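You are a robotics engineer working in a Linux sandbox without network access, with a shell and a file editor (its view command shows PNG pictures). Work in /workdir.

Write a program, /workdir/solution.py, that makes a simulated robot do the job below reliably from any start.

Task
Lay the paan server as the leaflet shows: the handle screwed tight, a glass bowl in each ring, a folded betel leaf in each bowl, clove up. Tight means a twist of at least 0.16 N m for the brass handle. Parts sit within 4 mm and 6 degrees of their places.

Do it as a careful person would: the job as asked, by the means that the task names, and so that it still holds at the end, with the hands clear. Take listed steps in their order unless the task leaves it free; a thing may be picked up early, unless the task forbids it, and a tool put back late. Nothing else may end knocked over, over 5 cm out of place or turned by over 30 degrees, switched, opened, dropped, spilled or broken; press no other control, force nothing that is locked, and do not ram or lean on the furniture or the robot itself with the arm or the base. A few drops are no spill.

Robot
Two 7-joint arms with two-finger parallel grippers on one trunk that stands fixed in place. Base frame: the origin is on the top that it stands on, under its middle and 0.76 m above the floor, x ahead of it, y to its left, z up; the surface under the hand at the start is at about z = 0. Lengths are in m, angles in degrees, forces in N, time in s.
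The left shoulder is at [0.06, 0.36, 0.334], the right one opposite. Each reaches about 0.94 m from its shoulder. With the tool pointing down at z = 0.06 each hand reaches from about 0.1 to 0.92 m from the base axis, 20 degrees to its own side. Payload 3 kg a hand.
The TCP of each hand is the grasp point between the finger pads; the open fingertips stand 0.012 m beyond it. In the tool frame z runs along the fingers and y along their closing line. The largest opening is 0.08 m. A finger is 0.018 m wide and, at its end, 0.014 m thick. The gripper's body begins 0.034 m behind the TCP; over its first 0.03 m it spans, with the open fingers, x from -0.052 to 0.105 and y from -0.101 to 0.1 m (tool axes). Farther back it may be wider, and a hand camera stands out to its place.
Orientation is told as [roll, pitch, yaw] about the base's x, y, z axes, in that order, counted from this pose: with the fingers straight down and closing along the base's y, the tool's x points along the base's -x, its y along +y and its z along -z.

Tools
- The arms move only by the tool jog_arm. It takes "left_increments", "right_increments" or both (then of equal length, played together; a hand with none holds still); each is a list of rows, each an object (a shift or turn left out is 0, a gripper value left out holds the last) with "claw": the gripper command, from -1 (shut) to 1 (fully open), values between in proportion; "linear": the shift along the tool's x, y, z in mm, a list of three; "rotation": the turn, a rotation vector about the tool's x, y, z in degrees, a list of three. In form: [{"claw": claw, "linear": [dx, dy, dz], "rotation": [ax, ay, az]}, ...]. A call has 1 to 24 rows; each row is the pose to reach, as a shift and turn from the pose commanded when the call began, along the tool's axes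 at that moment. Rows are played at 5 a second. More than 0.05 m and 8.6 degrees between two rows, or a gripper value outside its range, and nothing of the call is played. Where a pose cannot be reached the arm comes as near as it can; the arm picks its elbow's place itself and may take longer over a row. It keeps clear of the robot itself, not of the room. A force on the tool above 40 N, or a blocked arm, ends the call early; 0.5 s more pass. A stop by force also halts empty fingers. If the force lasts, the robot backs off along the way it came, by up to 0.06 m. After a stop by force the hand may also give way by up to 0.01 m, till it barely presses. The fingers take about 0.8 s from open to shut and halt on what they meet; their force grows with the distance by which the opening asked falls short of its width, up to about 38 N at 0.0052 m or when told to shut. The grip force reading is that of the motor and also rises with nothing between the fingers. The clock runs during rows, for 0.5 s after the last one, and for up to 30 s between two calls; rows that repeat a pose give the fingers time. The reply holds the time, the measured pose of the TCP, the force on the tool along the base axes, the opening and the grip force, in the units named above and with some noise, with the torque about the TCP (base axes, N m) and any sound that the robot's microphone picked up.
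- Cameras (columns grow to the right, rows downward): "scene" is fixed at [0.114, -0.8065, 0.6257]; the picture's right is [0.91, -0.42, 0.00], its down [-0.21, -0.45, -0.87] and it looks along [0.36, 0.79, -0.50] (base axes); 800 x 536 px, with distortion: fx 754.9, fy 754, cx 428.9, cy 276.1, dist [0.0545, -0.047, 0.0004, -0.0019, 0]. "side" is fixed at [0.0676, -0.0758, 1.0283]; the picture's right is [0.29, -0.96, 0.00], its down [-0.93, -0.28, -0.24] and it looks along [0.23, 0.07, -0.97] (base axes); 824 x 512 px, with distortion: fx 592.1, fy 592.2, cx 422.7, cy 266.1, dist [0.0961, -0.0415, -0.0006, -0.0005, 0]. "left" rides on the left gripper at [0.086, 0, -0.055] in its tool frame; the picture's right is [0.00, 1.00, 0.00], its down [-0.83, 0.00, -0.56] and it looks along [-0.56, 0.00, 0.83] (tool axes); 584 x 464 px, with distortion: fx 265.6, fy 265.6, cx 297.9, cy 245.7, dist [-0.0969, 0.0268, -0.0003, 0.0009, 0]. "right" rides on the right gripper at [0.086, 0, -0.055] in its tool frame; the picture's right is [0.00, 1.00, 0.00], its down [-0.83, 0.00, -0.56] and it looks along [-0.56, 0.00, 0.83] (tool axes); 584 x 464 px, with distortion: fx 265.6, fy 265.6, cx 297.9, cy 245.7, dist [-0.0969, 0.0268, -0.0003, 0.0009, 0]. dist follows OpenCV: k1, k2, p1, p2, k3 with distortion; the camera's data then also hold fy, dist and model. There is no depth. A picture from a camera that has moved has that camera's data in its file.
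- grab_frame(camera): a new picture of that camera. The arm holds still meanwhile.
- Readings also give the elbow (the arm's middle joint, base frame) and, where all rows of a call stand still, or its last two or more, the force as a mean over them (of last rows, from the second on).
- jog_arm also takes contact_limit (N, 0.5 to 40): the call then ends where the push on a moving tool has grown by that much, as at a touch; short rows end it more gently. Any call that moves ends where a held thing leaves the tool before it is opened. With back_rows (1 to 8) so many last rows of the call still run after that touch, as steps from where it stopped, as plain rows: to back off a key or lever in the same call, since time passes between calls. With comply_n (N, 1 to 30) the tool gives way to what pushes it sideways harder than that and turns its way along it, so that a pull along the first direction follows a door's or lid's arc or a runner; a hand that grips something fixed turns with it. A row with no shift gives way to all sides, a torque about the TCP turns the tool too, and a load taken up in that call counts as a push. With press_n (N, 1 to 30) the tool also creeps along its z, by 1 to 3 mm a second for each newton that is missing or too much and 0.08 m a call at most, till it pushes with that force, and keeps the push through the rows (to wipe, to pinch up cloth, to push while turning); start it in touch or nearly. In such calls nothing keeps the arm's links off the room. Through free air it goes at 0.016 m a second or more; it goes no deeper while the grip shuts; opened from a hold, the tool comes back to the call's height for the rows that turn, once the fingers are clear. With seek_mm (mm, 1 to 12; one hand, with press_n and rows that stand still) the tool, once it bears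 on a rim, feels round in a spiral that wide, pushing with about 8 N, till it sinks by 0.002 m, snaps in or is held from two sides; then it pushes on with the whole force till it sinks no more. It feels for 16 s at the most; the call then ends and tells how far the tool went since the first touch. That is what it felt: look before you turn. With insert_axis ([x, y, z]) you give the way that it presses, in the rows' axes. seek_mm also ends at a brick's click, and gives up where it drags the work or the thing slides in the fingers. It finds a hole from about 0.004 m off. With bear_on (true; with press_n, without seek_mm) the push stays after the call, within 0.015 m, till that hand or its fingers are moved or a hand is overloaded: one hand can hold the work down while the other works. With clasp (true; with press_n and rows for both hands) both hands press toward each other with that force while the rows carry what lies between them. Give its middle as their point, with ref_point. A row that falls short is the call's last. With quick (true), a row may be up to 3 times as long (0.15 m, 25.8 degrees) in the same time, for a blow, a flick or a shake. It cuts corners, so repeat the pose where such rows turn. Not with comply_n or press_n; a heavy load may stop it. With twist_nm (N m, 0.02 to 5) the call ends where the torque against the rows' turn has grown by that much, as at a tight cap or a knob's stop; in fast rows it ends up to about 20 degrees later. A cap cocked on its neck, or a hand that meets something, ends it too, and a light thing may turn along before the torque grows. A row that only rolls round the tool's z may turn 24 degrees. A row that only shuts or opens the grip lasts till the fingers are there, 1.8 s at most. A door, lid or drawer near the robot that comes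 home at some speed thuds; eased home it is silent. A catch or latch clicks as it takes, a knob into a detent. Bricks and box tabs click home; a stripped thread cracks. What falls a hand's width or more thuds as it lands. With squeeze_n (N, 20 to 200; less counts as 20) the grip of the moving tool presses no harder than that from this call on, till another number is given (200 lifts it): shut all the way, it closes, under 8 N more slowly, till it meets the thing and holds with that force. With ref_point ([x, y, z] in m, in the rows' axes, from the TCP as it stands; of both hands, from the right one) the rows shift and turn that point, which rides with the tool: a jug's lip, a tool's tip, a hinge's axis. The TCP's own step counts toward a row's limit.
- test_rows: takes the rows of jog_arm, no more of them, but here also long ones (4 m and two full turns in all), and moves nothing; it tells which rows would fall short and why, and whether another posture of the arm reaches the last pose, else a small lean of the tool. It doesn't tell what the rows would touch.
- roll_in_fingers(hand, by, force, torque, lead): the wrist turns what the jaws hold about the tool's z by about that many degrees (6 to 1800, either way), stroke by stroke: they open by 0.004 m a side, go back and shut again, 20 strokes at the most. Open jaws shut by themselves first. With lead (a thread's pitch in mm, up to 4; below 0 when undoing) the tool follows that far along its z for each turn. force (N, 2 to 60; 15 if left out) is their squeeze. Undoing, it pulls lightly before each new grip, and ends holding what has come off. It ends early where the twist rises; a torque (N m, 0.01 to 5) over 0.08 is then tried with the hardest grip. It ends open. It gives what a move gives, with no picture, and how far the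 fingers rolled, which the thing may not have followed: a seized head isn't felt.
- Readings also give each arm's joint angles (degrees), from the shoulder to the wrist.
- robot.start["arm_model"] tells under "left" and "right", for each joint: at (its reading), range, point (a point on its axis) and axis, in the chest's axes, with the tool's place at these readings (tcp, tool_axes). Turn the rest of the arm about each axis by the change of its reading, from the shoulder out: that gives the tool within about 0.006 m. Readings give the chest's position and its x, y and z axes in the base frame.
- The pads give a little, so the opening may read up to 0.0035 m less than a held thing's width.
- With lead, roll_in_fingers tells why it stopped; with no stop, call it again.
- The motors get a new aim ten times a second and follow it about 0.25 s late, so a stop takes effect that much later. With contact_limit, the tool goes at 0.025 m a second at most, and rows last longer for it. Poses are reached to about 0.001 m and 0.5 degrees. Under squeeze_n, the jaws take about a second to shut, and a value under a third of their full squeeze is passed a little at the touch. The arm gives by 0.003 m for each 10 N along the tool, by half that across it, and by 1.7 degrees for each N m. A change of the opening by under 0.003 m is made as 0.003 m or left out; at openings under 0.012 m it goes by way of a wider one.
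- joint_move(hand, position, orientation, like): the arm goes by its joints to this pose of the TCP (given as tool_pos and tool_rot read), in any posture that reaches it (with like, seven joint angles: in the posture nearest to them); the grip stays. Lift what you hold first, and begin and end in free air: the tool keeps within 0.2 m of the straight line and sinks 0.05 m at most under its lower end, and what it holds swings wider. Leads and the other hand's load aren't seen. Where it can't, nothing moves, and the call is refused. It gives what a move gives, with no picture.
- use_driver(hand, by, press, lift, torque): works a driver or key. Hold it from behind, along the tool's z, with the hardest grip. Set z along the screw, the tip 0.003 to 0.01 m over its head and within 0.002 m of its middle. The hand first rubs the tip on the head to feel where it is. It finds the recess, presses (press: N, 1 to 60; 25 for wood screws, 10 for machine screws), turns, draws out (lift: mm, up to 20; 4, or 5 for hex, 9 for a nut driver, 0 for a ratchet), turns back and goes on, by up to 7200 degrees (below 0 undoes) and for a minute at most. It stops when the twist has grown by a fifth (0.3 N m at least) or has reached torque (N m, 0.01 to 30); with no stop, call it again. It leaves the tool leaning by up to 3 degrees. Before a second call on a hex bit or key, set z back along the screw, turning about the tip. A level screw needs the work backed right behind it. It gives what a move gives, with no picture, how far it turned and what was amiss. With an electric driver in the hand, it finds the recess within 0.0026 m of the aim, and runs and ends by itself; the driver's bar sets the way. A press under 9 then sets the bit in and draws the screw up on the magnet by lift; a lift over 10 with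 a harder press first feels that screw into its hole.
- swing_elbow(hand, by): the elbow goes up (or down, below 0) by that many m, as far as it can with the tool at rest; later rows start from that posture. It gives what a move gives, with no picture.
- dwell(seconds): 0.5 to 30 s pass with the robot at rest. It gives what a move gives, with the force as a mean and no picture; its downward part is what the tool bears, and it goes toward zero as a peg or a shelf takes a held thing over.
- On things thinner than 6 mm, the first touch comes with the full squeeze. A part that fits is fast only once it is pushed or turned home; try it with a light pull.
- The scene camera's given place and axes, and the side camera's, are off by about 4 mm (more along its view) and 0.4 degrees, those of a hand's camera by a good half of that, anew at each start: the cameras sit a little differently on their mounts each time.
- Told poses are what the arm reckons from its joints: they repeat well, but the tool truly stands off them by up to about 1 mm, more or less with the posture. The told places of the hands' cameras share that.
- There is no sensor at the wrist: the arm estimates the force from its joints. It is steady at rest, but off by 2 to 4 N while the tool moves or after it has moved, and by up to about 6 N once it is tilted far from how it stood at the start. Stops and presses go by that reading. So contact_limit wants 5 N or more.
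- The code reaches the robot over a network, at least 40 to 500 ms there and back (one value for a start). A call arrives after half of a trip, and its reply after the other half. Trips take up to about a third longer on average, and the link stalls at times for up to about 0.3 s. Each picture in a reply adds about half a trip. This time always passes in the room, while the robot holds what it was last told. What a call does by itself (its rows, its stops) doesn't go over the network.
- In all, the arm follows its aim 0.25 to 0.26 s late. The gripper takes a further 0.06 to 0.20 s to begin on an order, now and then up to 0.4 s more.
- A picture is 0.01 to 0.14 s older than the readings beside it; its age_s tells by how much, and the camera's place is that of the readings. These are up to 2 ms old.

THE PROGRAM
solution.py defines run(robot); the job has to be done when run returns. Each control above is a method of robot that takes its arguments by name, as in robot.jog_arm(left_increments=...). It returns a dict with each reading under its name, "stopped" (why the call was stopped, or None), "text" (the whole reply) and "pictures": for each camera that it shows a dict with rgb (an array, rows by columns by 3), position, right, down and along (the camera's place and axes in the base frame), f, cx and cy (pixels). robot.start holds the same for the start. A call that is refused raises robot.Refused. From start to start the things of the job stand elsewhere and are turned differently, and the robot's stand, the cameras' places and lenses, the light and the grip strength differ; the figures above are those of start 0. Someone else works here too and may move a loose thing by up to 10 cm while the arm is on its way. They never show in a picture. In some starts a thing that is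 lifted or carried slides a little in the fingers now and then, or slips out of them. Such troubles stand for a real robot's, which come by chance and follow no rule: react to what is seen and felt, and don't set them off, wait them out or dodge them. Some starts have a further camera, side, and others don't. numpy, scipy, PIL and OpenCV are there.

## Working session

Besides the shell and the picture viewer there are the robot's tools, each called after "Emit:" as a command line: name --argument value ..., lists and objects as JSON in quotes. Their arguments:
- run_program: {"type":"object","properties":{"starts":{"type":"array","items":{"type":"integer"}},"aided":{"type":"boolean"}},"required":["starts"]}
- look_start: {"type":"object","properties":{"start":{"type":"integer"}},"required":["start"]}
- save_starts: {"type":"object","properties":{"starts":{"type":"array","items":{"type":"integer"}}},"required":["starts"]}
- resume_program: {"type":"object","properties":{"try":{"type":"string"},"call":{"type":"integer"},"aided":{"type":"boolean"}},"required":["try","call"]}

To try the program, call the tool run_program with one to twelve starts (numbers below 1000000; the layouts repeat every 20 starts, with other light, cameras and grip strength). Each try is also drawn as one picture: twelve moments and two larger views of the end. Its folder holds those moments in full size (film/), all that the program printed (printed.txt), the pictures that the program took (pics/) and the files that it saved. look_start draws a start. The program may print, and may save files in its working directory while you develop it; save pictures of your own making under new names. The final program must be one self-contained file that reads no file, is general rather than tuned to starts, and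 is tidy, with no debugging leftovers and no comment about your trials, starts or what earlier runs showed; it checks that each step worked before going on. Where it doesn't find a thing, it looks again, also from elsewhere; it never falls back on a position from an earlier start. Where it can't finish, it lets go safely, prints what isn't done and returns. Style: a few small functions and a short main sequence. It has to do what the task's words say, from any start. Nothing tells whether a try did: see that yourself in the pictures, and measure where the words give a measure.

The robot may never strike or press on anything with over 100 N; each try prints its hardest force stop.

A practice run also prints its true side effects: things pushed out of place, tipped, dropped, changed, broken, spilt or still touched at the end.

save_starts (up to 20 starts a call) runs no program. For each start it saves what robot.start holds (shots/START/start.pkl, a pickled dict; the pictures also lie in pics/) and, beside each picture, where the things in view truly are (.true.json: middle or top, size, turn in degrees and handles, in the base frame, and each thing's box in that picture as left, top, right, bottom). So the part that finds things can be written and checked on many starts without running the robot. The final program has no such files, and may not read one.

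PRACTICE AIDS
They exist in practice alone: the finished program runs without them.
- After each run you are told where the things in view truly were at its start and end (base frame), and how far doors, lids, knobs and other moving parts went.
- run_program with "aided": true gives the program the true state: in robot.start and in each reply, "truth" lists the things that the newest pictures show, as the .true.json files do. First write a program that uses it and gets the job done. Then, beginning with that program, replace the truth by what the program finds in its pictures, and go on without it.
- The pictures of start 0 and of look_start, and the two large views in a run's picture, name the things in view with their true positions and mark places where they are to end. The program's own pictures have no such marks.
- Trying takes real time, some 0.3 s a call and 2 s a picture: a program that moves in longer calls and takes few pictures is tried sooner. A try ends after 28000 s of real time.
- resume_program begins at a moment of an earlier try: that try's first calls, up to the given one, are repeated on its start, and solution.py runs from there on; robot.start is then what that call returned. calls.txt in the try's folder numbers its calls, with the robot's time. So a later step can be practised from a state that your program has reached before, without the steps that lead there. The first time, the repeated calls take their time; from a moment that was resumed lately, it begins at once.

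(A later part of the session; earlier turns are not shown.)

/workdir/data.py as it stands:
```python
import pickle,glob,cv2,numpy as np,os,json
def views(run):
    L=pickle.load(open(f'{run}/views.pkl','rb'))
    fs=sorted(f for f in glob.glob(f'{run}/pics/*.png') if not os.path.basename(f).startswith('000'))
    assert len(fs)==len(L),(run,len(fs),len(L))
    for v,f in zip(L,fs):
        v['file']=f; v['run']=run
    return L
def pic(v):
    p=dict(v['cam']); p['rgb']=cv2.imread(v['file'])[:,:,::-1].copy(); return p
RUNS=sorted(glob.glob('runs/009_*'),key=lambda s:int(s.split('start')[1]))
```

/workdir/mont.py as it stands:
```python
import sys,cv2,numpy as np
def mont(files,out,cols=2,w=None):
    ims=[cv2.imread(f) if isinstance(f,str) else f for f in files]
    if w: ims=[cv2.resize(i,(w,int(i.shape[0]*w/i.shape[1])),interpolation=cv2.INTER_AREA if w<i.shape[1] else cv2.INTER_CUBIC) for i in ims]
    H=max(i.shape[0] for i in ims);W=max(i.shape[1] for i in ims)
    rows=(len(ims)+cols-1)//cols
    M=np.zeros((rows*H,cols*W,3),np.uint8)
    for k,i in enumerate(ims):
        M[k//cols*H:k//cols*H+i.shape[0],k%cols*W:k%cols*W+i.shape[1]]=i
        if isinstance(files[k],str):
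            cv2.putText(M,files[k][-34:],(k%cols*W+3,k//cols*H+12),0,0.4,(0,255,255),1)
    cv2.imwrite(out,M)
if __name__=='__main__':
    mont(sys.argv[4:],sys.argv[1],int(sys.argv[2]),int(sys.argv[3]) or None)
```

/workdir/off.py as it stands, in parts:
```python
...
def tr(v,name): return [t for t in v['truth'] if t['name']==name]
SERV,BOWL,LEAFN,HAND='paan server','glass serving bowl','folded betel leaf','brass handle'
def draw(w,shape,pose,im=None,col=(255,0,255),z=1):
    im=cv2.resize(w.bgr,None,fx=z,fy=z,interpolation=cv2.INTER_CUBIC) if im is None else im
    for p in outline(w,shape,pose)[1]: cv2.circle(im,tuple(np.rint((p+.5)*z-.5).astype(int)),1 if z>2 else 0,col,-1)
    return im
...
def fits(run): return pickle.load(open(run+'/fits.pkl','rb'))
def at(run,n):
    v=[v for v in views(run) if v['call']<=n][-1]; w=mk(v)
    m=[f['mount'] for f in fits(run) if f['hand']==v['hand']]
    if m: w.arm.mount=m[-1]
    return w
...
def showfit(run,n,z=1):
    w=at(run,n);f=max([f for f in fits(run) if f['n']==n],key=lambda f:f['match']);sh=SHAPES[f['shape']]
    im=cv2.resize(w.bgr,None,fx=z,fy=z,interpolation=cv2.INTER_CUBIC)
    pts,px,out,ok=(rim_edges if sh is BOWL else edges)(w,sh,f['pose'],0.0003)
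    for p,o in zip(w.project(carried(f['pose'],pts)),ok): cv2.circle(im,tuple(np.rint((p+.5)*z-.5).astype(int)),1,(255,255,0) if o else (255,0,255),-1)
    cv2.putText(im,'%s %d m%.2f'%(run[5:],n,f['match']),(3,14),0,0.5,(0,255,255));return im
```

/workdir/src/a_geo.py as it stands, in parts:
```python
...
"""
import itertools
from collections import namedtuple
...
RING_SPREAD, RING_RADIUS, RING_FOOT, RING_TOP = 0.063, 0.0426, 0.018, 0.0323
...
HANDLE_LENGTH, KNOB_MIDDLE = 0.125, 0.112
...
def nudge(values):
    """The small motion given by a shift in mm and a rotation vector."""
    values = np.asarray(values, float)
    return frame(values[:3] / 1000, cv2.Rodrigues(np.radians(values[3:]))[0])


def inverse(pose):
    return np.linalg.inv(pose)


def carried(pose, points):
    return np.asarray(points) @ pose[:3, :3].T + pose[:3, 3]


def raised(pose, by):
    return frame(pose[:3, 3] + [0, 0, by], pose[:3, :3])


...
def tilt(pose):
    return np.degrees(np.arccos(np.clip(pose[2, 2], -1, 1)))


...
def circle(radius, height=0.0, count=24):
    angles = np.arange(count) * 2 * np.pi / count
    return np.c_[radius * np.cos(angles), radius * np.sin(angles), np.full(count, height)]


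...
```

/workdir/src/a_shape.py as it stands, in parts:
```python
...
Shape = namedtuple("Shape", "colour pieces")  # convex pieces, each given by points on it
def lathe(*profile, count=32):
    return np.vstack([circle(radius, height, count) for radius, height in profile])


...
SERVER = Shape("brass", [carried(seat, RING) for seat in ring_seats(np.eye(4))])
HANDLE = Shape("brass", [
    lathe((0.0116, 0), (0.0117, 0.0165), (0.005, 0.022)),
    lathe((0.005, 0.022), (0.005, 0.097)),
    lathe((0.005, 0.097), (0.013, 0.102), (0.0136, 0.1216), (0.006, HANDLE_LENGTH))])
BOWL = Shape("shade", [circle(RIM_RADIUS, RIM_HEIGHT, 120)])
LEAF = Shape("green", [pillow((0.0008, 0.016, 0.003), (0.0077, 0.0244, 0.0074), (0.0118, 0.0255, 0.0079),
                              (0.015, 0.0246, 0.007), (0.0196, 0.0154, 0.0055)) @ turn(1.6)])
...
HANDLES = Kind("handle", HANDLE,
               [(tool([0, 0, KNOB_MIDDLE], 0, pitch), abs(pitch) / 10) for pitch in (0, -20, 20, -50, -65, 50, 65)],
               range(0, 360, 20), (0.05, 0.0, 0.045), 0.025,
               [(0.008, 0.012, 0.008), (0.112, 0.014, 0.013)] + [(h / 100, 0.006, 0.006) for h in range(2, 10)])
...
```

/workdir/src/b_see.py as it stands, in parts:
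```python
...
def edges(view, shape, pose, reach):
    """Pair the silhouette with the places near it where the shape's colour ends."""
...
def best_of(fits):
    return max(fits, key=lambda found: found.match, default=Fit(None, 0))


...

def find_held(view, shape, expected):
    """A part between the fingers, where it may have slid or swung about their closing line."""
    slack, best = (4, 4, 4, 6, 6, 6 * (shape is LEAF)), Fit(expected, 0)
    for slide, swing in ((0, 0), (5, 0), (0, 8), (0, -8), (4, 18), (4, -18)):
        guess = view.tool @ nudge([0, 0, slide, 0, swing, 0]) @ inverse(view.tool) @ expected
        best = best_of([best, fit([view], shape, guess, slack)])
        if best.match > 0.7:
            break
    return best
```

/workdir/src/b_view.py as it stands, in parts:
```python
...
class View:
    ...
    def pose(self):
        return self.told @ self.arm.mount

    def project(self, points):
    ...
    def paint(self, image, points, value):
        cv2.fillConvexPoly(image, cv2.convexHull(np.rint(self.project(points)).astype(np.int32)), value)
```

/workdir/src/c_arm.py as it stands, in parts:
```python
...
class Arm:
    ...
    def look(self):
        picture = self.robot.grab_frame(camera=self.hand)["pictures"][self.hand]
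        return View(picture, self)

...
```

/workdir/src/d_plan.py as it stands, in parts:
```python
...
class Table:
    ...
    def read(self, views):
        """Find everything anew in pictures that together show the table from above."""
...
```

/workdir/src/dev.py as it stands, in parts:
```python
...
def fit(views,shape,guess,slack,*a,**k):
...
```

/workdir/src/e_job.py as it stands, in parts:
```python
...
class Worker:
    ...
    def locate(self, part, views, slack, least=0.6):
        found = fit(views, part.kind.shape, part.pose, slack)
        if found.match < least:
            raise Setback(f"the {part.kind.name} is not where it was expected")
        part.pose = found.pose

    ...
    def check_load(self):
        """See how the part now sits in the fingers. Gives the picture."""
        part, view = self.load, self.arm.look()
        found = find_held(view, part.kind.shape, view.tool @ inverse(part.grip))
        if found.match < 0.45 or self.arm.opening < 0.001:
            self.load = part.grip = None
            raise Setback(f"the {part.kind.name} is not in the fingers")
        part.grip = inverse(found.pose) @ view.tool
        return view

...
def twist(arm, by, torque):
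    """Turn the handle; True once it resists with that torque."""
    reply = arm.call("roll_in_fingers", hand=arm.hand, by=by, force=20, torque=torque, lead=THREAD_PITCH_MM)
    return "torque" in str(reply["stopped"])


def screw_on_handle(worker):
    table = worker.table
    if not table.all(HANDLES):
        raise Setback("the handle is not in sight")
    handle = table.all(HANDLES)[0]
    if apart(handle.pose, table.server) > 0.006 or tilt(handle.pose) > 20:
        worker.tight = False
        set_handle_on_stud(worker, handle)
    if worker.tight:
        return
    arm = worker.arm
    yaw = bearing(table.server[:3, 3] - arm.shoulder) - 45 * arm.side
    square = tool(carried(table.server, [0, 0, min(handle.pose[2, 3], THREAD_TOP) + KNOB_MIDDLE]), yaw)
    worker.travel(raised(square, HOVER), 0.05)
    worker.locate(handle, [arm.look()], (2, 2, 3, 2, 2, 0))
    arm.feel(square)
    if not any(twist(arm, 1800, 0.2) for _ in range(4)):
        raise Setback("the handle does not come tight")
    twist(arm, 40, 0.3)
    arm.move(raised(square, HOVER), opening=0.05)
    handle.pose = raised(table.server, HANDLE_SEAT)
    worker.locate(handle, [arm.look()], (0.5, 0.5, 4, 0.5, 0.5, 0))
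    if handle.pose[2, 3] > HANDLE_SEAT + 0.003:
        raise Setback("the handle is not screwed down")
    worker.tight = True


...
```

View /workdir/v/a.png

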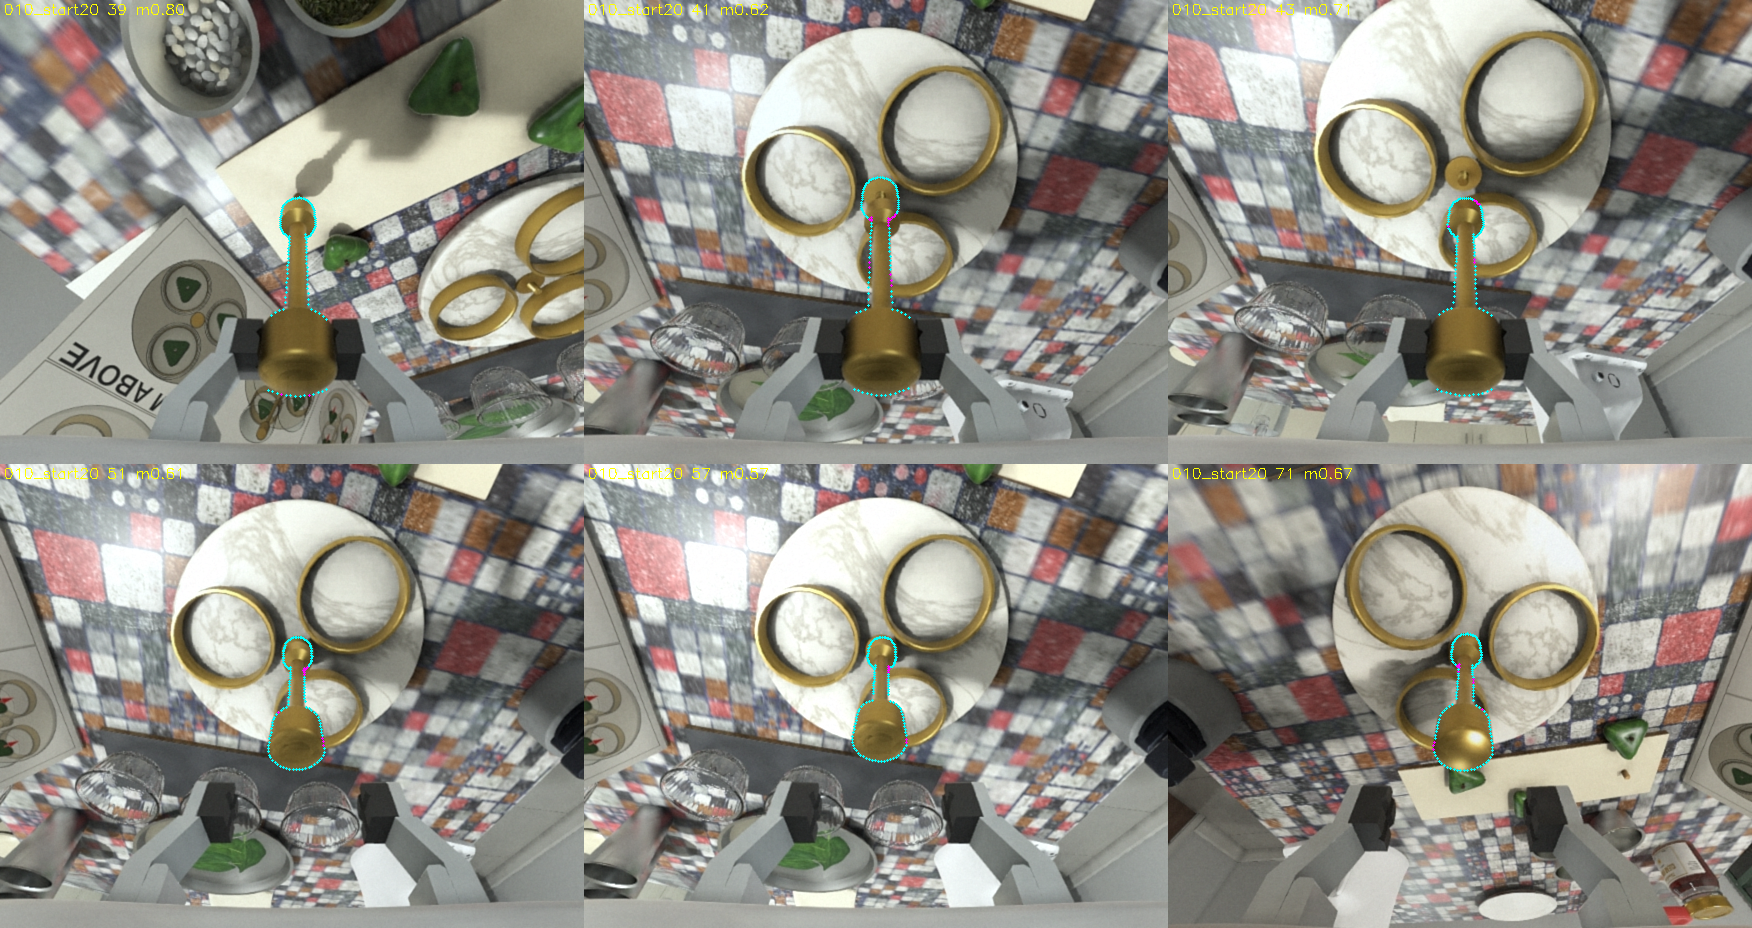

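```bash
cd /workdir; python3 - <<'E'
from off import *
ims=[]
for r,n in(('runs/010_start20',39),('runs/010_start21',40)):
    w=at(r,n);f=[f for f in fits(r) if f['n']==n][0]
    for H in (HANDLE,Shape("brass", [lathe((0.0116, 0), (0.0117, 0.0165), (0.0045, 0.022)),lathe((0.0045, 0.022), (0.0045, 0.097)),lathe((0.0045, 0.097), (0.0135, 0.1022), (0.0136, 0.1214), (0.006, HANDLE_LENGTH))])):
        g=fit([w],H,f['pose'],(4,4,4,6,6,0));P=g.pose
        pts,px,out,ok=edges(w,H,P,0.001);res=((px-w.project(carried(P,pts)))*out).sum(1)
        print(round(g.match,2),P[:3,3]*1000,tilt(P).round(1),[(z,res[ok&(np.round(pts[:,2]*100)==z)].mean().round(1).item()) for z in range(13) if (ok&(np.round(pts[:,2]*100)==z)).any()])
    ims.append(draw(w,H,P,z=4)[700:1650,900:1500])
mont(ims,'v/a.png',2)
E
```

```text
0.78 [ 469.35 -188.39   38.68] 0.7 [(0, 0.1), (1, -0.5), (2, -0.3), (3, -0.4), (4, -0.6), (5, -1.2), (6, -1.7), (7, -2.1), (8, -2.8), (9, -2.3), (10, -0.2), (12, 0.5)]
0.87 [ 469.3  -188.46   38.84] 0.5 [(0, 0.1), (1, -0.5), (2, -0.4), (3, 0.4), (4, 0.2), (5, -0.3), (6, -0.8), (7, -1.1), (8, -1.7), (9, -1.3), (10, -0.2), (12, 0.4)]
0.84 [ 418.3  -188.82   39.56] 0.2 [(0, 0.2), (1, -0.2), (2, 0.0), (3, -0.2), (4, -0.6), (5, -1.1), (6, -1.6), (7, -1.8), (8, -2.4), (9, -1.6), (10, -0.1), (12, 0.4)]
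0.93 [ 418.31 -188.76   39.45] 0.2 [(0, 0.2), (1, -0.2), (2, 0.1), (3, 0.5), (4, 0.4), (5, -0.2), (6, -0.6), (7, -0.7), (8, -1.3), (9, 0.3), (10, -0.0), (12, 0.6)]
```

View /workdir/v/a.png

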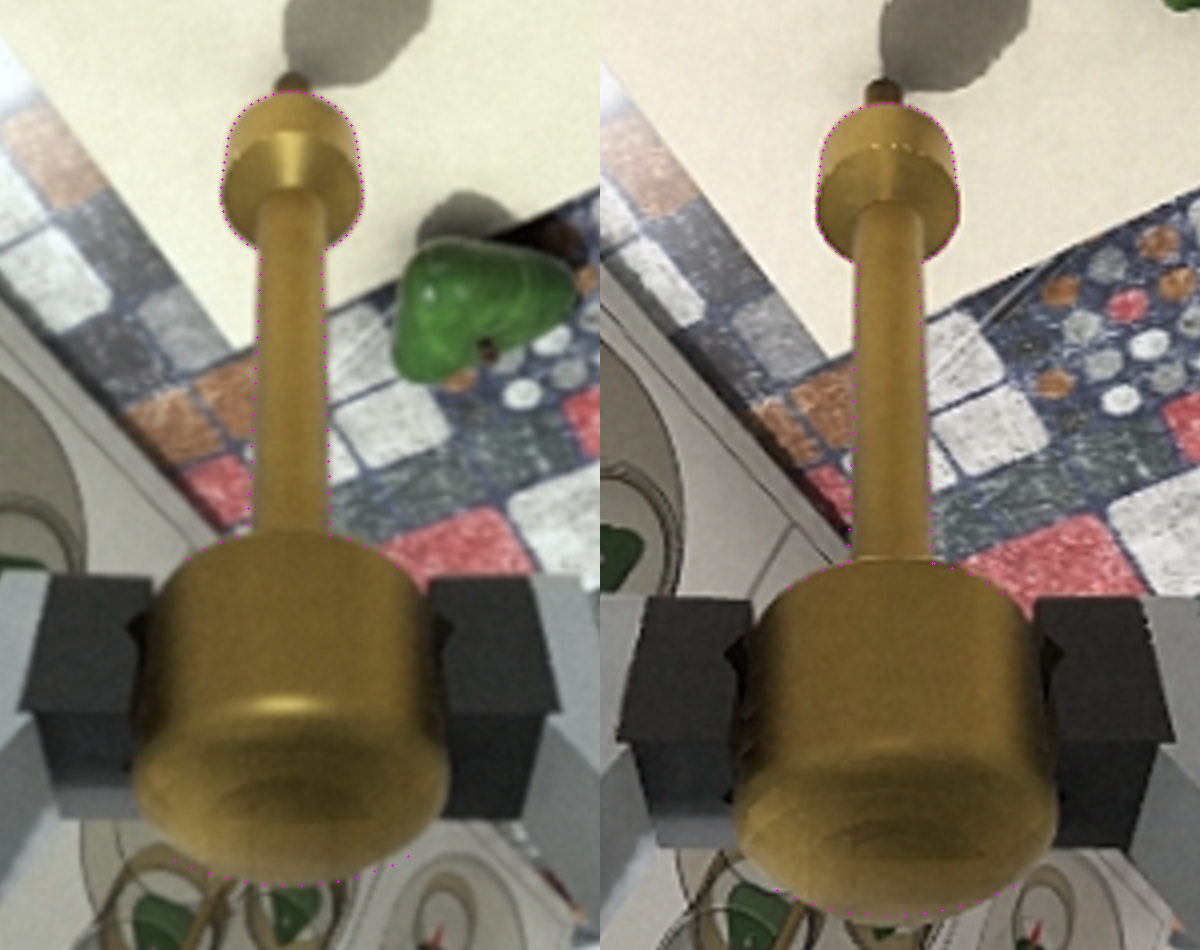

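```bash
cd /workdir; python3 - <<'E'
s=open('src/a_shape.py').read()
s=s.replace('''    lathe((0.005, 0.022), (0.005, 0.097)),
    lathe((0.005, 0.097), (0.013, 0.102), (0.0136, 0.1216), (0.006, HANDLE_LENGTH))])''','''    lathe((0.005, 0.022), (0.0036, 0.097)),
    lathe((0.0036, 0.097), (0.0135, 0.1022), (0.0136, 0.1215), (0.006, HANDLE_LENGTH))])''')
open('src/a_shape.py','w').write(s)
s=open('src/a_geo.py').read()
s=s.replace("import itertools","import copy\nimport itertools")
open('src/a_geo.py','w').write(s)
s=open('src/b_view.py').read()
s+='''
    def without(self, server):
        """The same view with the server's own brass left out, so that the handle stands clear of it."""
        other = copy.copy(self)
        other.free = self.free.copy()
        other.paint(other.free, carried(server, circle(0.016, RING_FOOT)), 0)
        for ring in SERVER.pieces:
            for foot, top in zip(*np.split(self.project(carried(server, ring)).astype(int), 2)):
                cv2.line(other.free, foot.tolist(), top.tolist(), 0, 10)
        return other
'''
open('src/b_view.py','w').write(s)
s=open('src/b_see.py').read()
a=s.index('def find_held')
s=s[:a]+'''def find_held(view, shape, expected):
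    """A part between the fingers, where it may have slid or swung about their closing line."""
    slack = (4, 4, 4, 6, 6, 6 * (shape is LEAF))
    steady = fit([view], shape, expected, slack)
    if steady.match > 0.75:
        return steady
    slips = [view.tool @ nudge([0, 0, slide, 0, swing, 0]) @ inverse(view.tool)
             for slide in (0, 6) for swing in (0, 7, -7, 16, -16)]
    slipped = best_of(fit([view], shape, slip @ expected, slack) for slip in slips[1:])
    return slipped if slipped.match > steady.match + 0.08 else steady
'''
open('src/b_see.py','w').write(s)
s=open('src/e_job.py').read()
s=s.replace('''        found = find_held(view, part.kind.shape, view.tool @ inverse(part.grip))''','''        found = find_held(view.without(self.table.server) if part.kind is HANDLES else view,
                          part.kind.shape, view.tool @ inverse(part.grip))''')
s=s.replace("    worker.locate(handle, [arm.look()], (2, 2, 3, 2, 2, 0))\n","    worker.locate(handle, [arm.look().without(table.server)], (1, 1, 3, 1, 1, 0), 0.45)\n")
s=s.replace("[arm.look()], (0.5, 0.5, 4, 0.5, 0.5, 0))","[arm.look().without(table.server)], (0.5, 0.5, 4, 0, 0, 0), 0.45)")
s=s.replace("twist(arm, 1800, 0.2)","twist(arm, 1800, 0.18)").replace("twist(arm, 40, 0.3)","twist(arm, 30, 0.3)")
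open('src/e_job.py','w').write(s)
E
sh build.sh dev.py; python3 - <<'E'
from off import *
for r,ns in(('runs/010_start20',(39,41,43,45,51,57,71,76)),('runs/010_start21',(40,42,47,61,76,90))):
    F=fits(r)
    for n in ns:
        f=[f for f in F if f['n']==n][0];S=[g for g in F if g['who']=='survey' and g['hand']==f['hand']][0]['pose'];w=at(r,n).without(S);t=tr(w.v,HAND)[0]
        g=find_held(w,HANDLE,f['guess']) if f['who']=='check_load' else fit([w],HANDLE,raised(S,0.019),(.5,.5,4,0,0,0))
        print(n,round(g.match,2),g.pose[:3,3]*1000,tilt(g.pose).round(1),(carried(g.pose,[0,0,.0625])-t['centre'])*1000,t['tilt'],t['foot_top_z'])
E
```

```text
1094 ../solution.py
39 0.9 [ 469.44 -188.28   38.51] 0.4 [-0.65 -0.74  1.01] 0 [0.037, 0.162]
41 0.92 [304.1    5.71  50.01] 0.4 [ 0.42 -1.07  1.51] 1 [0.049, 0.174]
43 0.99 [300.63  20.62  47.7 ] 6.6 [ 0.98  0.53 -0.22] 7 [0.046, 0.174]
45 0.93 [304.33   5.83  48.72] 0.3 [ 0.34 -0.86  1.22] 1 [0.047, 0.173]
51 1.0 [305.04   6.29  23.03] 0.1 [ 0.11  1.3  -1.47] 0 [0.024, 0.149]
57 0.97 [304.94   6.2   18.21] 0.1 [ 0.01  1.21 -1.29] 0 [0.019, 0.144]
71 0.98 [304.09   5.12  19.49] 0.1 [-0.85  0.17 -0.01] 0 [0.019, 0.144]
76 0.98 [303.9    5.15  19.33] 0.1 [-1.04  0.2  -0.17] 0 [0.019, 0.144]
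40 0.96 [ 418.4  -188.59   39.09] 0.4 [-0.73 -0.23  0.59] 0 [0.038, 0.163]
42 0.92 [255.47   3.74  48.08] 0.1 [-0.66 -2.35  1.58] 0 [0.046, 0.172]
47 1.0 [254.42   4.08  23.53] 0.1 [-0.5  -0.88 -0.97] 0 [0.024, 0.149]
61 0.97 [255.07   4.34  24.58] 0.1 [ 0.13 -0.61  0.08] 0 [0.024, 0.149]
76 1.0 [254.2    4.03  23.67] 0.1 [-0.72 -0.93 -0.83] 0 [0.024, 0.149]
90 0.99 [255.06   4.38  24.59] 0.1 [ 0.12 -0.57  0.09] 0 [0.024, 0.149]
```

Emit:
run_program --starts '[21,22]' --aided true

```text
start 21: the program ran to its end; ended at 468 s after 162 calls; force stops 0; side effects: none; picture: runs/011_start21/film.png
truly, at the start (base frame, m): paan server middle [0.255, 0.005, 0.016], turned -90.0 degrees; glass serving bowl middle [0.187, 0.2, 0.035], turned -90.0 degrees; folded betel leaf middle [0.13, -0.153, 0.015], turned 174.0 degrees; glass serving bowl middle [0.305, 0.2, 0.035], turned -50.0 degrees; folded betel leaf middle [0.269, -0.183, 0.02], turned -18.0 degrees; glass serving bowl middle [0.423, 0.2, 0.035], turned -10.0 degrees; folded betel leaf middle [0.344, -0.192, 0.02], turned 29.0 degrees; brass handle middle [0.42, -0.188, 0.071], turned -90.0 degrees; lid middle [0.55, -0.43, 0.093], turned -102.0 degrees; honey jar middle [0.55, -0.43, 0.048], turned -102.0 degrees; leaflet middle [0.593, -0.03, 0.133], turned -90.0 degrees; lid middle [0.51, -0.6, 0.059], turned -12.0 degrees; steel cup of cardamom pods middle [0.365, -0.385, 0.02], turned -90.0 degrees; steel cup of rock sugar middle [0.42, -0.305, 0.02], turned -90.0 degrees; food box middle [0.51, -0.6, 0.03], turned -12.0 degrees; steel cup of fennel seeds middle [0.33, -0.3, 0.02], turned -90.0 degrees
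truly, at the end (base frame, m): paan server middle [0.255, 0.005, 0.016], turned -90.0 degrees; glass serving bowl middle [0.23, -0.05, 0.047], turned 107.0 degrees; folded betel leaf middle [0.13, -0.153, 0.015], turned 174.0 degrees; glass serving bowl middle [0.322, 0.005, 0.044], turned -64.0 degrees; folded betel leaf middle [0.269, -0.183, 0.02], turned -18.0 degrees; glass serving bowl middle [0.222, 0.061, 0.043], turned 5.0 degrees; folded betel leaf middle [0.344, -0.192, 0.02], turned 29.0 degrees; brass handle middle [0.255, 0.005, 0.082], turned -50.0 degrees; lid middle [0.51, -0.6, 0.059], turned -12.0 degrees; side plate middle [0.26, -0.585, 0.01], turned -90.0 degrees; napkin middle [0.26, 0.635, 0.002], its own corners [[0.183, 0.703, 0.001], [0.182, 0.697, 0.002], [0.187, 0.698, 0.003], [0.189, 0.7, 0.004]], 27% lying open; water jug middle [0.59, 0.61, 0.105], turned -125.0 degrees; food box middle [0.51, -0.6, 0.03], turned -12.0 degrees; lid middle [0.55, -0.43, 0.093], turned -102.0 degrees; fresh betel leaf middle [0.349, 0.444, 0.005], its own corners [[0.291, 0.461, 0.004], [0.306, 0.402, 0.006], [0.362, 0.412, 0.005], [0.345, 0.479, 0.004]], 100% lying open; steel thali middle [0.32, 0.41, 0.012], turned -90.0 degrees
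.0, -2.2, -135.0] [-0.4, 1.2, 2.8]
 fit 86 check_load l 1 m0.80 bowl [301 199  38] t1.3 err [-5.3  0.1  0.1] T0
 fit 88 check_load l 1 m0.62 bowl [316   3  52] t2.4 err [-4.9  0.6  1.7] T2
 fit 89 bring_to_server l 1 m0.37 server [256   5   0] t0.0 err [ 0.8 -0.4  0. ] T0
 grip 91 l 0.024 -> 0.0241 0.0 [ 0.3437 -0.0346  0.0609] [-14.6, 1.2, -150.1] [-1.1, -0.5, 1.1]
 fit 93 seat_bowl l 1 m0.83 bowl [323   4  19] t1.5 err [ 0.1 -1.2  1.9] T3
SETBACK the bowl does not sit in its ring
 survey 105 7.1s stand 0.497 cups 6 [('h', 255, 4, 19, 0), ('l', 340, -194, 8, 3), ('l', 265, -182, 8, 3), ('l', 137, -154, 5, 18), ('b', 321, 3, 16, 0), ('b', 423, 200, 8, 0), ('b', 226, -49, 16, 0)]
 fit 108 pick_up r 1 m0.88 bowl [422 200   9] t0.9 err [-0.8 -0.7  1. ] T0
 fit 108 pick_up r 5 m0.95 bowl [424 200   8] t1.3 err [ 0.3 -0.1  0.3] T0
 fit 108 pick_up r 1 m0.89 bowl [424 200   8] t1.4 err [ 0.1 -0.3  0.3] T0
 grip 111 r 0.0 -> 0.0044 22.2 [0.3851 0.2214 0.0514] [-13.3, -1.2, 60.0] [0.9, -0.1, 1.2]
 fit 113 check_load r 1 m0.68 bowl [423 201  39] t2.0 err [ 0.5 -0.1  1.7] T0
 fit 115 check_load r 1 m0.79 bowl [225  57  49] t2.4 err [ 2.2 -0.7 -0.7] T2
 fit 116 bring_to_server r 1 m0.46 server [253   3   0] t0.0 err [-1.8 -2.2  0. ] T0
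 grip 118 r 0.024 -> 0.0244 0.0 [0.1801 0.0713 0.0602] [-12.7, -1.4, 75.0] [0.0, 1.1, 0.3]
 fit 120 seat_bowl r 1 m0.79 bowl [220  58  15] t1.4 err [-1.3 -2.2 -0.7] T0
   call 125 t 367.3 ["left hand out of reach, approached as far as the arm can: row 9 (row 9: the arm would meet the robot's body; short by 0.011 m and 0.0 degrees)"]
SETBACK the left hand did not get there (None)
 survey 137 6.1s stand 0.498 cups 6 [('h', 256, 4, 18, 0), ('l', 341, -195, 8, 3), ('l', 266, -182, 7, 4), ('l', 138, -155, 4, 19), ('b', 321, 4, 16, 0), ('b', 221, 60, 16, 0), ('b', 227, -50, 16, 0)]
   call 142 t 411.9 ["left hand out of reach, approached as far as the arm can: row 9 (row 9: the arm would meet the robot's body; short by 0.023 m and 0.0 degrees)"]
SETBACK the left hand did not get there (None)
 survey 154 6.1s stand 0.498 cups 6 [('h', 255, 4, 18, 0), ('l', 340, -194, 8, 3), ('l', 265, -183, 7, 3), ('l', 138, -154, 4, 18), ('b', 322, 3, 16, 0), ('b', 222, 60, 16, 0), ('b', 226, -51, 16, 0)]
   call 159 t 456.5 ["left hand out of reach, approached as far as the arm can: row 9 (row 9: the arm would meet the robot's body; short by 0.023 m and 0.0 degrees)"]
SETBACK the left hand did not get there (None)
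END calls 162 pics 42 clock 467.9 real 609

start 22: the program ran to its end; ended at 511 s after 182 calls; force stops 0; side effects: none; picture: runs/011_start22/film.png
truly, at the start (base frame, m): paan server middle [0.255, 0.005, 0.016], turned -90.0 degrees; glass serving bowl middle [0.187, 0.2, 0.035], turned -90.0 degrees; folded betel leaf middle [0.179, -0.161, 0.02], turned 101.0 degrees; glass serving bowl middle [0.305, 0.2, 0.035], turned -50.0 degrees; folded betel leaf middle [0.335, -0.215, 0.02], turned 84.0 degrees; glass serving bowl middle [0.423, 0.2, 0.035], turned -10.0 degrees; folded betel leaf middle [0.359, -0.153, 0.02], turned -4.0 degrees; brass handle middle [0.42, -0.188, 0.071], turned -90.0 degrees; lid middle [0.55, -0.43, 0.093], turned -102.0 degrees; leaflet middle [0.595, -0.021, 0.133], turned -91.0 degrees; lid middle [0.51, -0.6, 0.059], turned -12.0 degrees; honey jar middle [0.55, -0.43, 0.048], turned -102.0 degrees; food box middle [0.51, -0.6, 0.03], turned -12.0 degrees; steel cup of cardamom pods middle [0.365, -0.385, 0.02], turned -90.0 degrees; steel cup of rock sugar middle [0.42, -0.305, 0.02], turned -90.0 degrees; side plate middle [0.26, -0.585, 0.01], turned -90.0 degrees
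truly, at the end (base frame, m): paan server middle [0.255, 0.005, 0.016], turned -90.0 degrees; glass serving bowl middle [0.224, -0.051, 0.043], turned 104.0 degrees; folded betel leaf middle [0.179, -0.161, 0.02], turned 101.0 degrees; glass serving bowl middle [0.319, 0.005, 0.043], turned -67.0 degrees; folded betel leaf middle [0.335, -0.215, 0.02], turned 84.0 degrees; glass serving bowl middle [0.223, 0.059, 0.043], turned 8.0 degrees; folded betel leaf middle [0.359, -0.153, 0.02], turned -4.0 degrees; brass handle middle [0.255, 0.005, 0.082], turned -50.0 degrees; lid middle [0.51, -0.6, 0.059], turned -12.0 degrees; side plate middle [0.26, -0.585, 0.01], turned -90.0 degrees; napkin middle [0.26, 0.635, 0.002], its own corners [[0.183, 0.703, 0.001], [0.182, 0.697, 0.002], [0.187, 0.698, 0.003], [0.189, 0.7, 0.004]], 27% lying open; water jug middle [0.59, 0.61, 0.105], turned -125.0 degrees; food box middle [0.51, -0.6, 0.03], turned -12.0 degrees; lid middle [0.55, -0.43, 0.093], turned -102.0 degrees; fresh betel leaf middle [0.349, 0.444, 0.005], its own corners [[0.291, 0.461, 0.004], [0.306, 0.402, 0.006], [0.362, 0.412, 0.005], [0.345, 0.479, 0.004]], 100% lying open; steel thali middle [0.32, 0.41, 0.012], turned -90.0 degrees
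79 bowl [224  62  52] t1.0 err [5.  4.7 2.5] T2
 fit 108 check_load l 1 m0.64 bowl [223  60  52] t0.3 err [5.4 4.6 2.6] T4
 fit 109 bring_to_server l 1 m0.56 server [255   5   0] t0.0 err [-0.4  0.5  0. ] T0
SETBACK the bowl does not go down into its ring
 fit 112 check_load l 1 m0.61 bowl [224  61  39] t0.2 err [7.  6.1 3.6] T4
 fit 115 check_load l 1 m0.72 bowl [425 200  44] t3.0 err [-4.   5.  -1.5] T9
 grip 118 l 0.024 -> 0.0238 0.1 [0.4332 0.2377 0.0521] [-14.8, -7.3, -11.2] [0.2, -1.5, 0.2]
 survey 129 6.7s stand 0.499 cups 6 [('h', 254, 5, 19, 0), ('l', 336, -220, 8, 8), ('l', 179, -164, 7, 4), ('l', 355, -152, 8, 5), ('b', 430, 193, 8, 0), ('b', 319, 5, 16, 0), ('b', 224, -52, 16, 0)]
 fit 132 pick_up r 1 m0.90 bowl [430 194  10] t0.8 err [-0.7  0.9  1.5] T0
 fit 132 pick_up r 5 m0.95 bowl [429 194   9] t0.5 err [-1.   0.5  1.1] T0
 fit 132 pick_up r 1 m0.90 bowl [429 194   9] t0.4 err [-1.   0.6  1.4] T0
 grip 135 r 0.0 -> 0.0044 40.5 [0.3921 0.2156 0.0537] [-12.3, 0.1, 59.7] [0.7, -1.2, 4.7]
 fit 137 check_load r 1 m0.77 bowl [429 195  33] t1.4 err [ 0.2 -0.1  1.7] T2
 fit 139 check_load r 1 m0.88 bowl [224  59  50] t0.3 err [0.6 0.3 0.6] T1
 fit 140 bring_to_server r 1 m0.47 server [255   6   0] t0.0 err [-0.4  0.6  0. ] T0
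 grip 142 r 0.024 -> 0.0241 0.0 [0.1797 0.0708 0.0661] [-13.5, 1.6, 74.8] [-0.8, 0.5, 3.0]
 fit 144 seat_bowl r 1 m0.75 bowl [220  57  16] t1.9 err [-2.3 -1.   0.1] T0
   call 149 t 418.7 ['left hand out of reach, approached as far as the arm can: row 6 (row 6: the arm would meet the other arm; short by 0.038 m and 0.0 degrees)']
SETBACK the left hand did not get there (None)
 survey 159 6.3s stand 0.499 cups 6 [('h', 255, 5, 18, 0), ('l', 337, -219, 9, 10), ('l', 355, -152, 8, 4), ('l', 180, -164, 8, 1), ('b', 318, 5, 16, 0), ('b', 222, 59, 16, 0), ('b', 224, -52, 16, 0)]
   call 164 t 461.8 ['left hand out of reach, approached as far as the arm can: row 6 (row 6: the arm would meet the other arm; short by 0.038 m and 0.0 degrees)']
SETBACK the left hand did not get there (None)
 survey 176 6.9s stand 0.499 cups 6 [('h', 255, 5, 19, 0), ('l', 337, -219, 9, 9), ('l', 355, -152, 8, 4), ('l', 179, -164, 7, 3), ('b', 224, -52, 16, 0), ('b', 318, 5, 16, 0), ('b', 223, 59, 16, 0)]
   call 180 t 503.9 ['left hand out of reach, approached as far as the arm can: row 6 (row 6: the arm would meet the other arm; short by 0.038 m and 0.0 degrees)']
SETBACK the left hand did not get there (None)
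END calls 182 pics 50 clock 510.8 real 684
```

```bash
cd /workdir; sed -n 10,34p runs/011_start21/printed.txt | cut -c1-200; echo;  sed -n 10,52p runs/011_start22/printed.txt | cut -c1-200; sed -n 120,126p runs/011_start21/calls.txt; python3 - <<'E'
from off import *
ims=[]
for r in('runs/011_start21','runs/011_start22'):
    ns=sorted({f['n'] for f in fits(r) if f['shape']==2 and f['who']=='check_load'})
    print(ns)
    ims+=[showfit(r,n) for n in (ns[:4] if '21' in r else ns[4:8])]
mont(ims,'v/a.png',4,480)
E
```

```text
 fit 42 bring_to_server r 1 m0.84 server [255   4   0] t0.0 err [-0.4 -1.5  0. ] T0
   call 44 t 80.1 ['the right tool went since the first touch: [-0.0006, -0.0011, 0.0002]', 'stopped in row 3 (right hand): it sank and bears again, or is held from two sides; the commanded pose is no
 grip 45 r 0.045 -> 0.0451 0.0 [0.2537 0.0037 0.1357] [-0.6, -0.6, 100.0] [-0.3, 0.1, -0.1]
 fit 47 screw_on_handle r 1 m1.00 handle [255   3  25] t0.2 err [-0.2 -1.9  0.4] T0
   call 49 t 149.3 ['fingers rolled: 1040.0']
   call 50 t 193.0 ['fingers rolled: 388.0', 'stopped: the twist at the wrist rose to the torque asked for']
   call 51 t 205.5 ['fingers rolled: 1.0', 'stopped: the twist at the wrist rose to the torque asked for']
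 fit 53 screw_on_handle r 1 m1.00 handle [255   4  18] t0.0 err [-0.4 -0.8 -1.2] T0
 fit 56 pick_up r 1 m0.82 bowl [186 196   7] t2.3 err [-0.8 -2.7 -0.9] T0
 fit 56 pick_up r 5 m0.85 bowl [187 201   8] t1.7 err [0.  0.1 0.4] T0
 fit 56 pick_up r 1 m0.84 bowl [187 201   9] t1.8 err [-0.1  0.1  0.6] T0
 grip 59 r 0.0 -> 0.0041 21.7 [0.2182 0.1684 0.0506] [13.7, -1.1, 45.2] [-0.1, 0.9, 0.5]
 fit 61 check_load r 1 m0.92 bowl [186 201  37] t0.8 err [-0.8  1.9  0.5] T0
 fit 64 check_load r 1 m0.33 bowl [224 -50  53] t2.0 err [ 0.6 -3.   2.7] T1
SETBACK the bowl is not in the fingers
   call 66 t 236.9 ['heard: thud']
 survey 77 6.8s stand 0.497 cups 6 [('h', 256, 5, 19, 0), ('l', 340, -194, 9, 2), ('l', 265, -182, 8, 3), ('l', 137, -154, 5, 18), ('b', 423, 200, 8, 0), ('b', 305, 200, 8, 0), ('b', 226, -50, 16, 0)]
 fit 81 pick_up l 1 m0.96 bowl [303 199   9] t3.3 err [-0.9 -1.   1.4] T0
 fit 81 pick_up l 5 m0.89 bowl [303 199   9] t2.4 err [-0.9 -0.7  1. ] T0
 fit 81 pick_up l 1 m1.00 bowl [303 199   9] t2.7 err [-0.8 -0.8  1.2] T0
 grip 84 l 0.0 -> 0.0041 22.1 [0.3364 0.1678 0.0511] [-14.0, -2.2, -135.0] [-0.4, 1.2, 2.8]
 fit 86 check_load l 1 m0.80 bowl [301 199  38] t1.3 err [-5.3  0.1  0.1] T0
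 fit 88 check_load l 1 m0.62 bowl [316   3  52] t2.4 err [-4.9  0.6  1.7] T2
 fit 89 bring_to_server l 1 m0.37 server [256   5   0] t0.0 err [ 0.8 -0.4  0. ] T0
 grip 91 l 0.024 -> 0.0241 0.0 [ 0.3437 -0.0346  0.0609] [-14.6, 1.2, -150.1] [-1.1, -0.5, 1.1]

 fit 41 bring_to_server r 1 m0.87 server [254   5   0] t0.0 err [-0.6  0.1  0. ] T0
 grip 43 r 0.045 -> 0.0452 0.1 [0.2543 0.0056 0.1367] [0.2, 0.0, 99.3] [0.4, -1.5, 3.4]
 fit 45 screw_on_handle r 1 m1.00 handle [255   4  25] t0.4 err [-0.2 -0.2  0.6] T0
   call 47 t 148.7 ['fingers rolled: 1040.0']
   call 48 t 194.3 ['fingers rolled: 389.0', 'stopped: the twist at the wrist rose to the torque asked for']
   call 49 t 208.4 ['fingers rolled: 30.0']
 fit 51 screw_on_handle r 1 m1.00 handle [255   5  20] t0.0 err [-0.4 -0.   0.2] T0
 fit 54 pick_up r 1 m0.77 bowl [186 198   8] t2.5 err [-0.8 -1.3 -0.1] T0
 fit 54 pick_up r 5 m0.84 bowl [187 200   9] t0.3 err [-0.   0.2  0.8] T0
 fit 54 pick_up r 1 m0.68 bowl [187 200   9] t0.3 err [-0.2  0.1  1. ] T0
 grip 57 r 0.0 -> 0.0041 39.9 [0.2177 0.1697 0.0521] [13.0, 0.2, 45.2] [0.1, 1.2, 2.5]
 fit 59 check_load r 1 m0.77 bowl [187 201  38] t1.4 err [-1.   2.6  0.9] T1
 fit 62 check_load r 1 m0.32 bowl [227 -50  51] t3.4 err [ 3.2 -1.4  1.4] T0
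SETBACK the bowl is not in the fingers
   call 64 t 241.9 ['heard: thud']
 survey 75 7.0s stand 0.498 cups 6 [('h', 255, 5, 17, 1), ('l', 354, -153, 8, 3), ('l', 179, -164, 8, 4), ('l', 335, -220, 9, 2), ('b', 422, 199, 8, 0), ('b', 223, -52, 16, 0), ('b', 305, 200, 8, 0)]
 fit 79 pick_up l 1 m1.00 bowl [302 200   9] t3.2 err [-1.9 -0.2  1.1] T0
 fit 79 pick_up l 5 m0.82 bowl [303 200   9] t1.6 err [-1.1 -0.1  0.6] T0
 fit 79 pick_up l 1 m0.77 bowl [303 200   9] t1.8 err [-1.1 -0.2  0.7] T0
 grip 82 l 0.0 -> 0.0041 40.1 [0.3356 0.1685 0.052 ] [-13.8, -1.2, -134.9] [-2.1, -1.0, 0.7]
 fit 84 check_load l 1 m0.92 bowl [304 200  34] t1.4 err [-0.9 -0.5  1.5] T1
 fit 86 check_load l 1 m0.85 bowl [315   4  52] t1.7 err [-0.7 -0.3  1.8] T1
 fit 87 bring_to_server l 1 m0.35 server [255   5   0] t0.0 err [ 0.1 -0.2  0. ] T0
 grip 89 l 0.024 -> 0.0235 0.0 [ 0.3399 -0.0336  0.0648] [-13.6, 0.1, -150.0] [1.0, -1.9, 0.8]
 fit 91 seat_bowl l 1 m0.87 bowl [318   5  17] t0.8 err [-0.5 -0.1  1.3] T0
 fit 95 pick_up l 1 m0.88 bowl [423 200   9] t1.1 err [-0.2 -0.1  1.1] T0
 fit 95 pick_up l 5 m0.92 bowl [423 199   8] t1.0 err [ 0.1 -0.7  0.1] T0
 fit 95 pick_up l 1 m0.88 bowl [423 199   8] t1.0 err [ 0.2 -0.6  0.3] T0
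 grip 98 l 0.0 -> 0.0041 40.1 [0.4339 0.2419 0.0512] [-13.6, -0.7, -15.0] [-2.0, -1.6, 1.6]
 fit 100 check_load l 1 m0.63 bowl [420 197  35] t4.6 err [-2.3 -2.2 -2.3] T1
 fit 102 check_load l 1 m0.66 bowl [229  56  54] t7.1 err [ 1.  -1.6 -0.1] T4
 fit 104 check_load l 1 m0.52 bowl [224  60  51] t0.6 err [1.7 0.1 0.3] T2
 fit 106 check_load l 1 m0.79 bowl [224  62  52] t1.0 err [5.  4.7 2.5] T2
 fit 108 check_load l 1 m0.64 bowl [223  60  52] t0.3 err [5.4 4.6 2.6] T4
 fit 109 bring_to_server l 1 m0.56 server [255   5   0] t0.0 err [-0.4  0.5  0. ] T0
SETBACK the bowl does not go down into its ring
 fit 112 check_load l 1 m0.61 bowl [224  61  39] t0.2 err [7.  6.1 3.6] T4
 fit 115 check_load l 1 m0.72 bowl [425 200  44] t3.0 err [-4.   5.  -1.5] T9
 grip 118 l 0.024 -> 0.0238 0.1 [0.4332 0.2377 0.0521] [-14.8, -7.3, -11.2] [0.2, -1.5, 0.2]
 survey 129 6.7s stand 0.499 cups 6 [('h', 254, 5, 19, 0), ('l', 336, -220, 8, 8), ('l', 179, -164, 7, 4), ('l', 355, -152, 8, 5), ('b', 430, 193, 8, 0), ('b', 319, 5, 16, 0), ('b', 224, -52, 16, 0)]
 fit 132 pick_up r 1 m0.90 bowl [430 194  10] t0.8 err [-0.7  0.9  1.5] T0
 fit 132 pick_up r 5 m0.95 bowl [429 194   9] t0.5 err [-1.   0.5  1.1] T0
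 fit 132 pick_up r 1 m0.90 bowl [429 194   9] t0.4 err [-1.   0.6  1.4] T0
120 348.9 s grab_frame
121 355.4 s jog_arm
122 356.4 s jog_arm
123 356.6 s test_rows
124 362.2 s jog_arm
125 367.3 s jog_arm
126 372.4 s jog_arm
[61, 64, 86, 88, 113, 115]Traceback (most recent call last):
  File "<stdin>", line 6, in <module>
  File "/workdir/off.py", line 39, in showfit
    pts,px,out,ok=(rim_edges if sh is BOWL else edges)(w,sh,f['pose'],0.0003)
                  ~~~~~~~~~~~~~~~~~~~~~~~~~~~~~~~~~~~~^^^^^^^^^^^^^^^^^^^^^^^
  File "src/b_see.py", line 53, in rim_edges
    points = shape.pieces[0]
             ^^^^^^^^^^^^
AttributeError: 'str' object has no attribute 'pieces'
```

View /workdir/v/a.png

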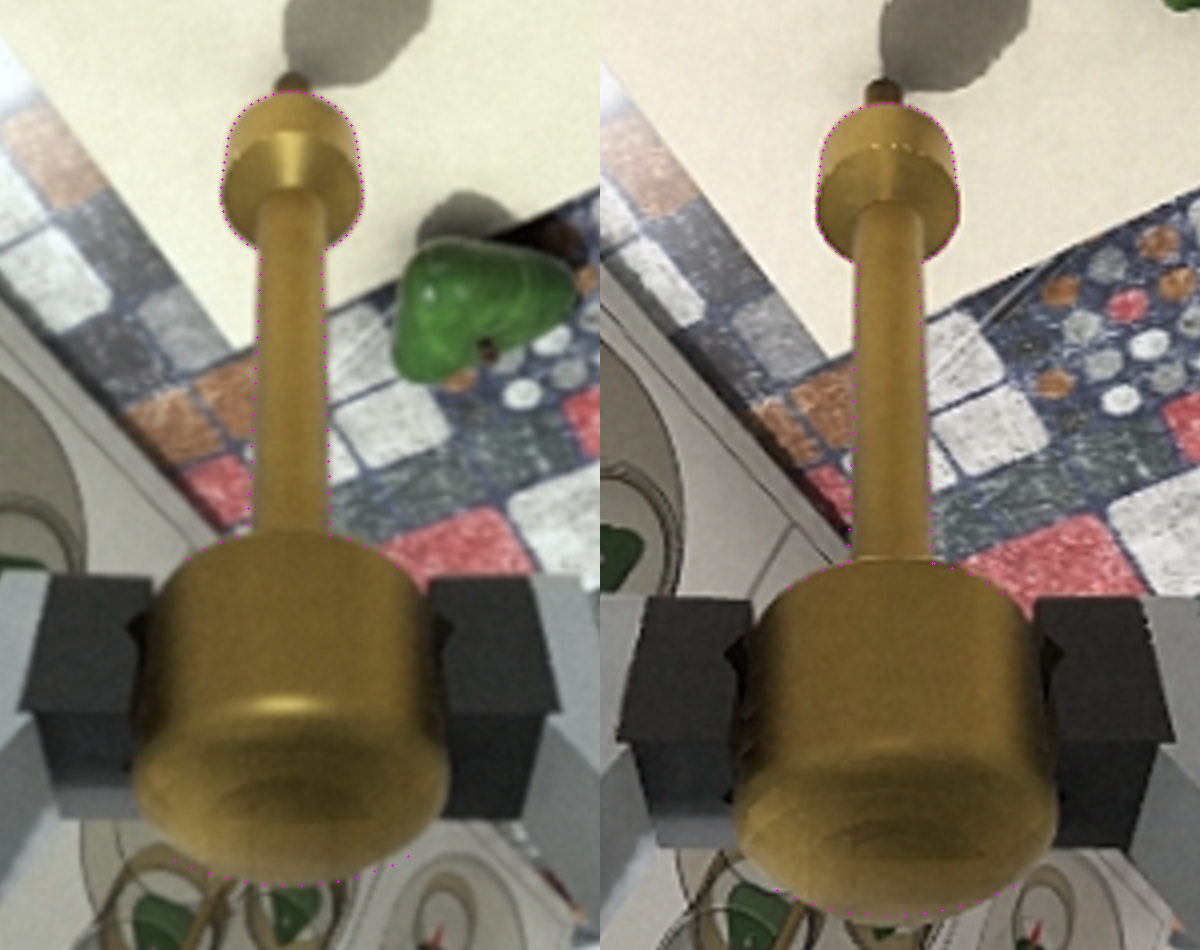

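```bash
cd /workdir; sed -i "s/^SERV,BOWL,LEAFN,HAND=/SERV,BOWLN,LEAFN,HANDN=/" off.py; python3 - <<'E'
from off import *
ims=[]
for r in('runs/011_start21','runs/011_start22'):
    ns=sorted({f['n'] for f in fits(r) if f['shape']==2 and f['who']=='check_load'})
    print(ns)
    ims+=[showfit(r,n) for n in (ns[:4] if '21' in r else ns[4:9])]
mont(ims,'v/a.png',3)
E
```

```text
[61, 64, 86, 88, 113, 115]
[59, 62, 84, 86, 100, 102, 104, 106, 108, 112, 115, 137, 139]
```

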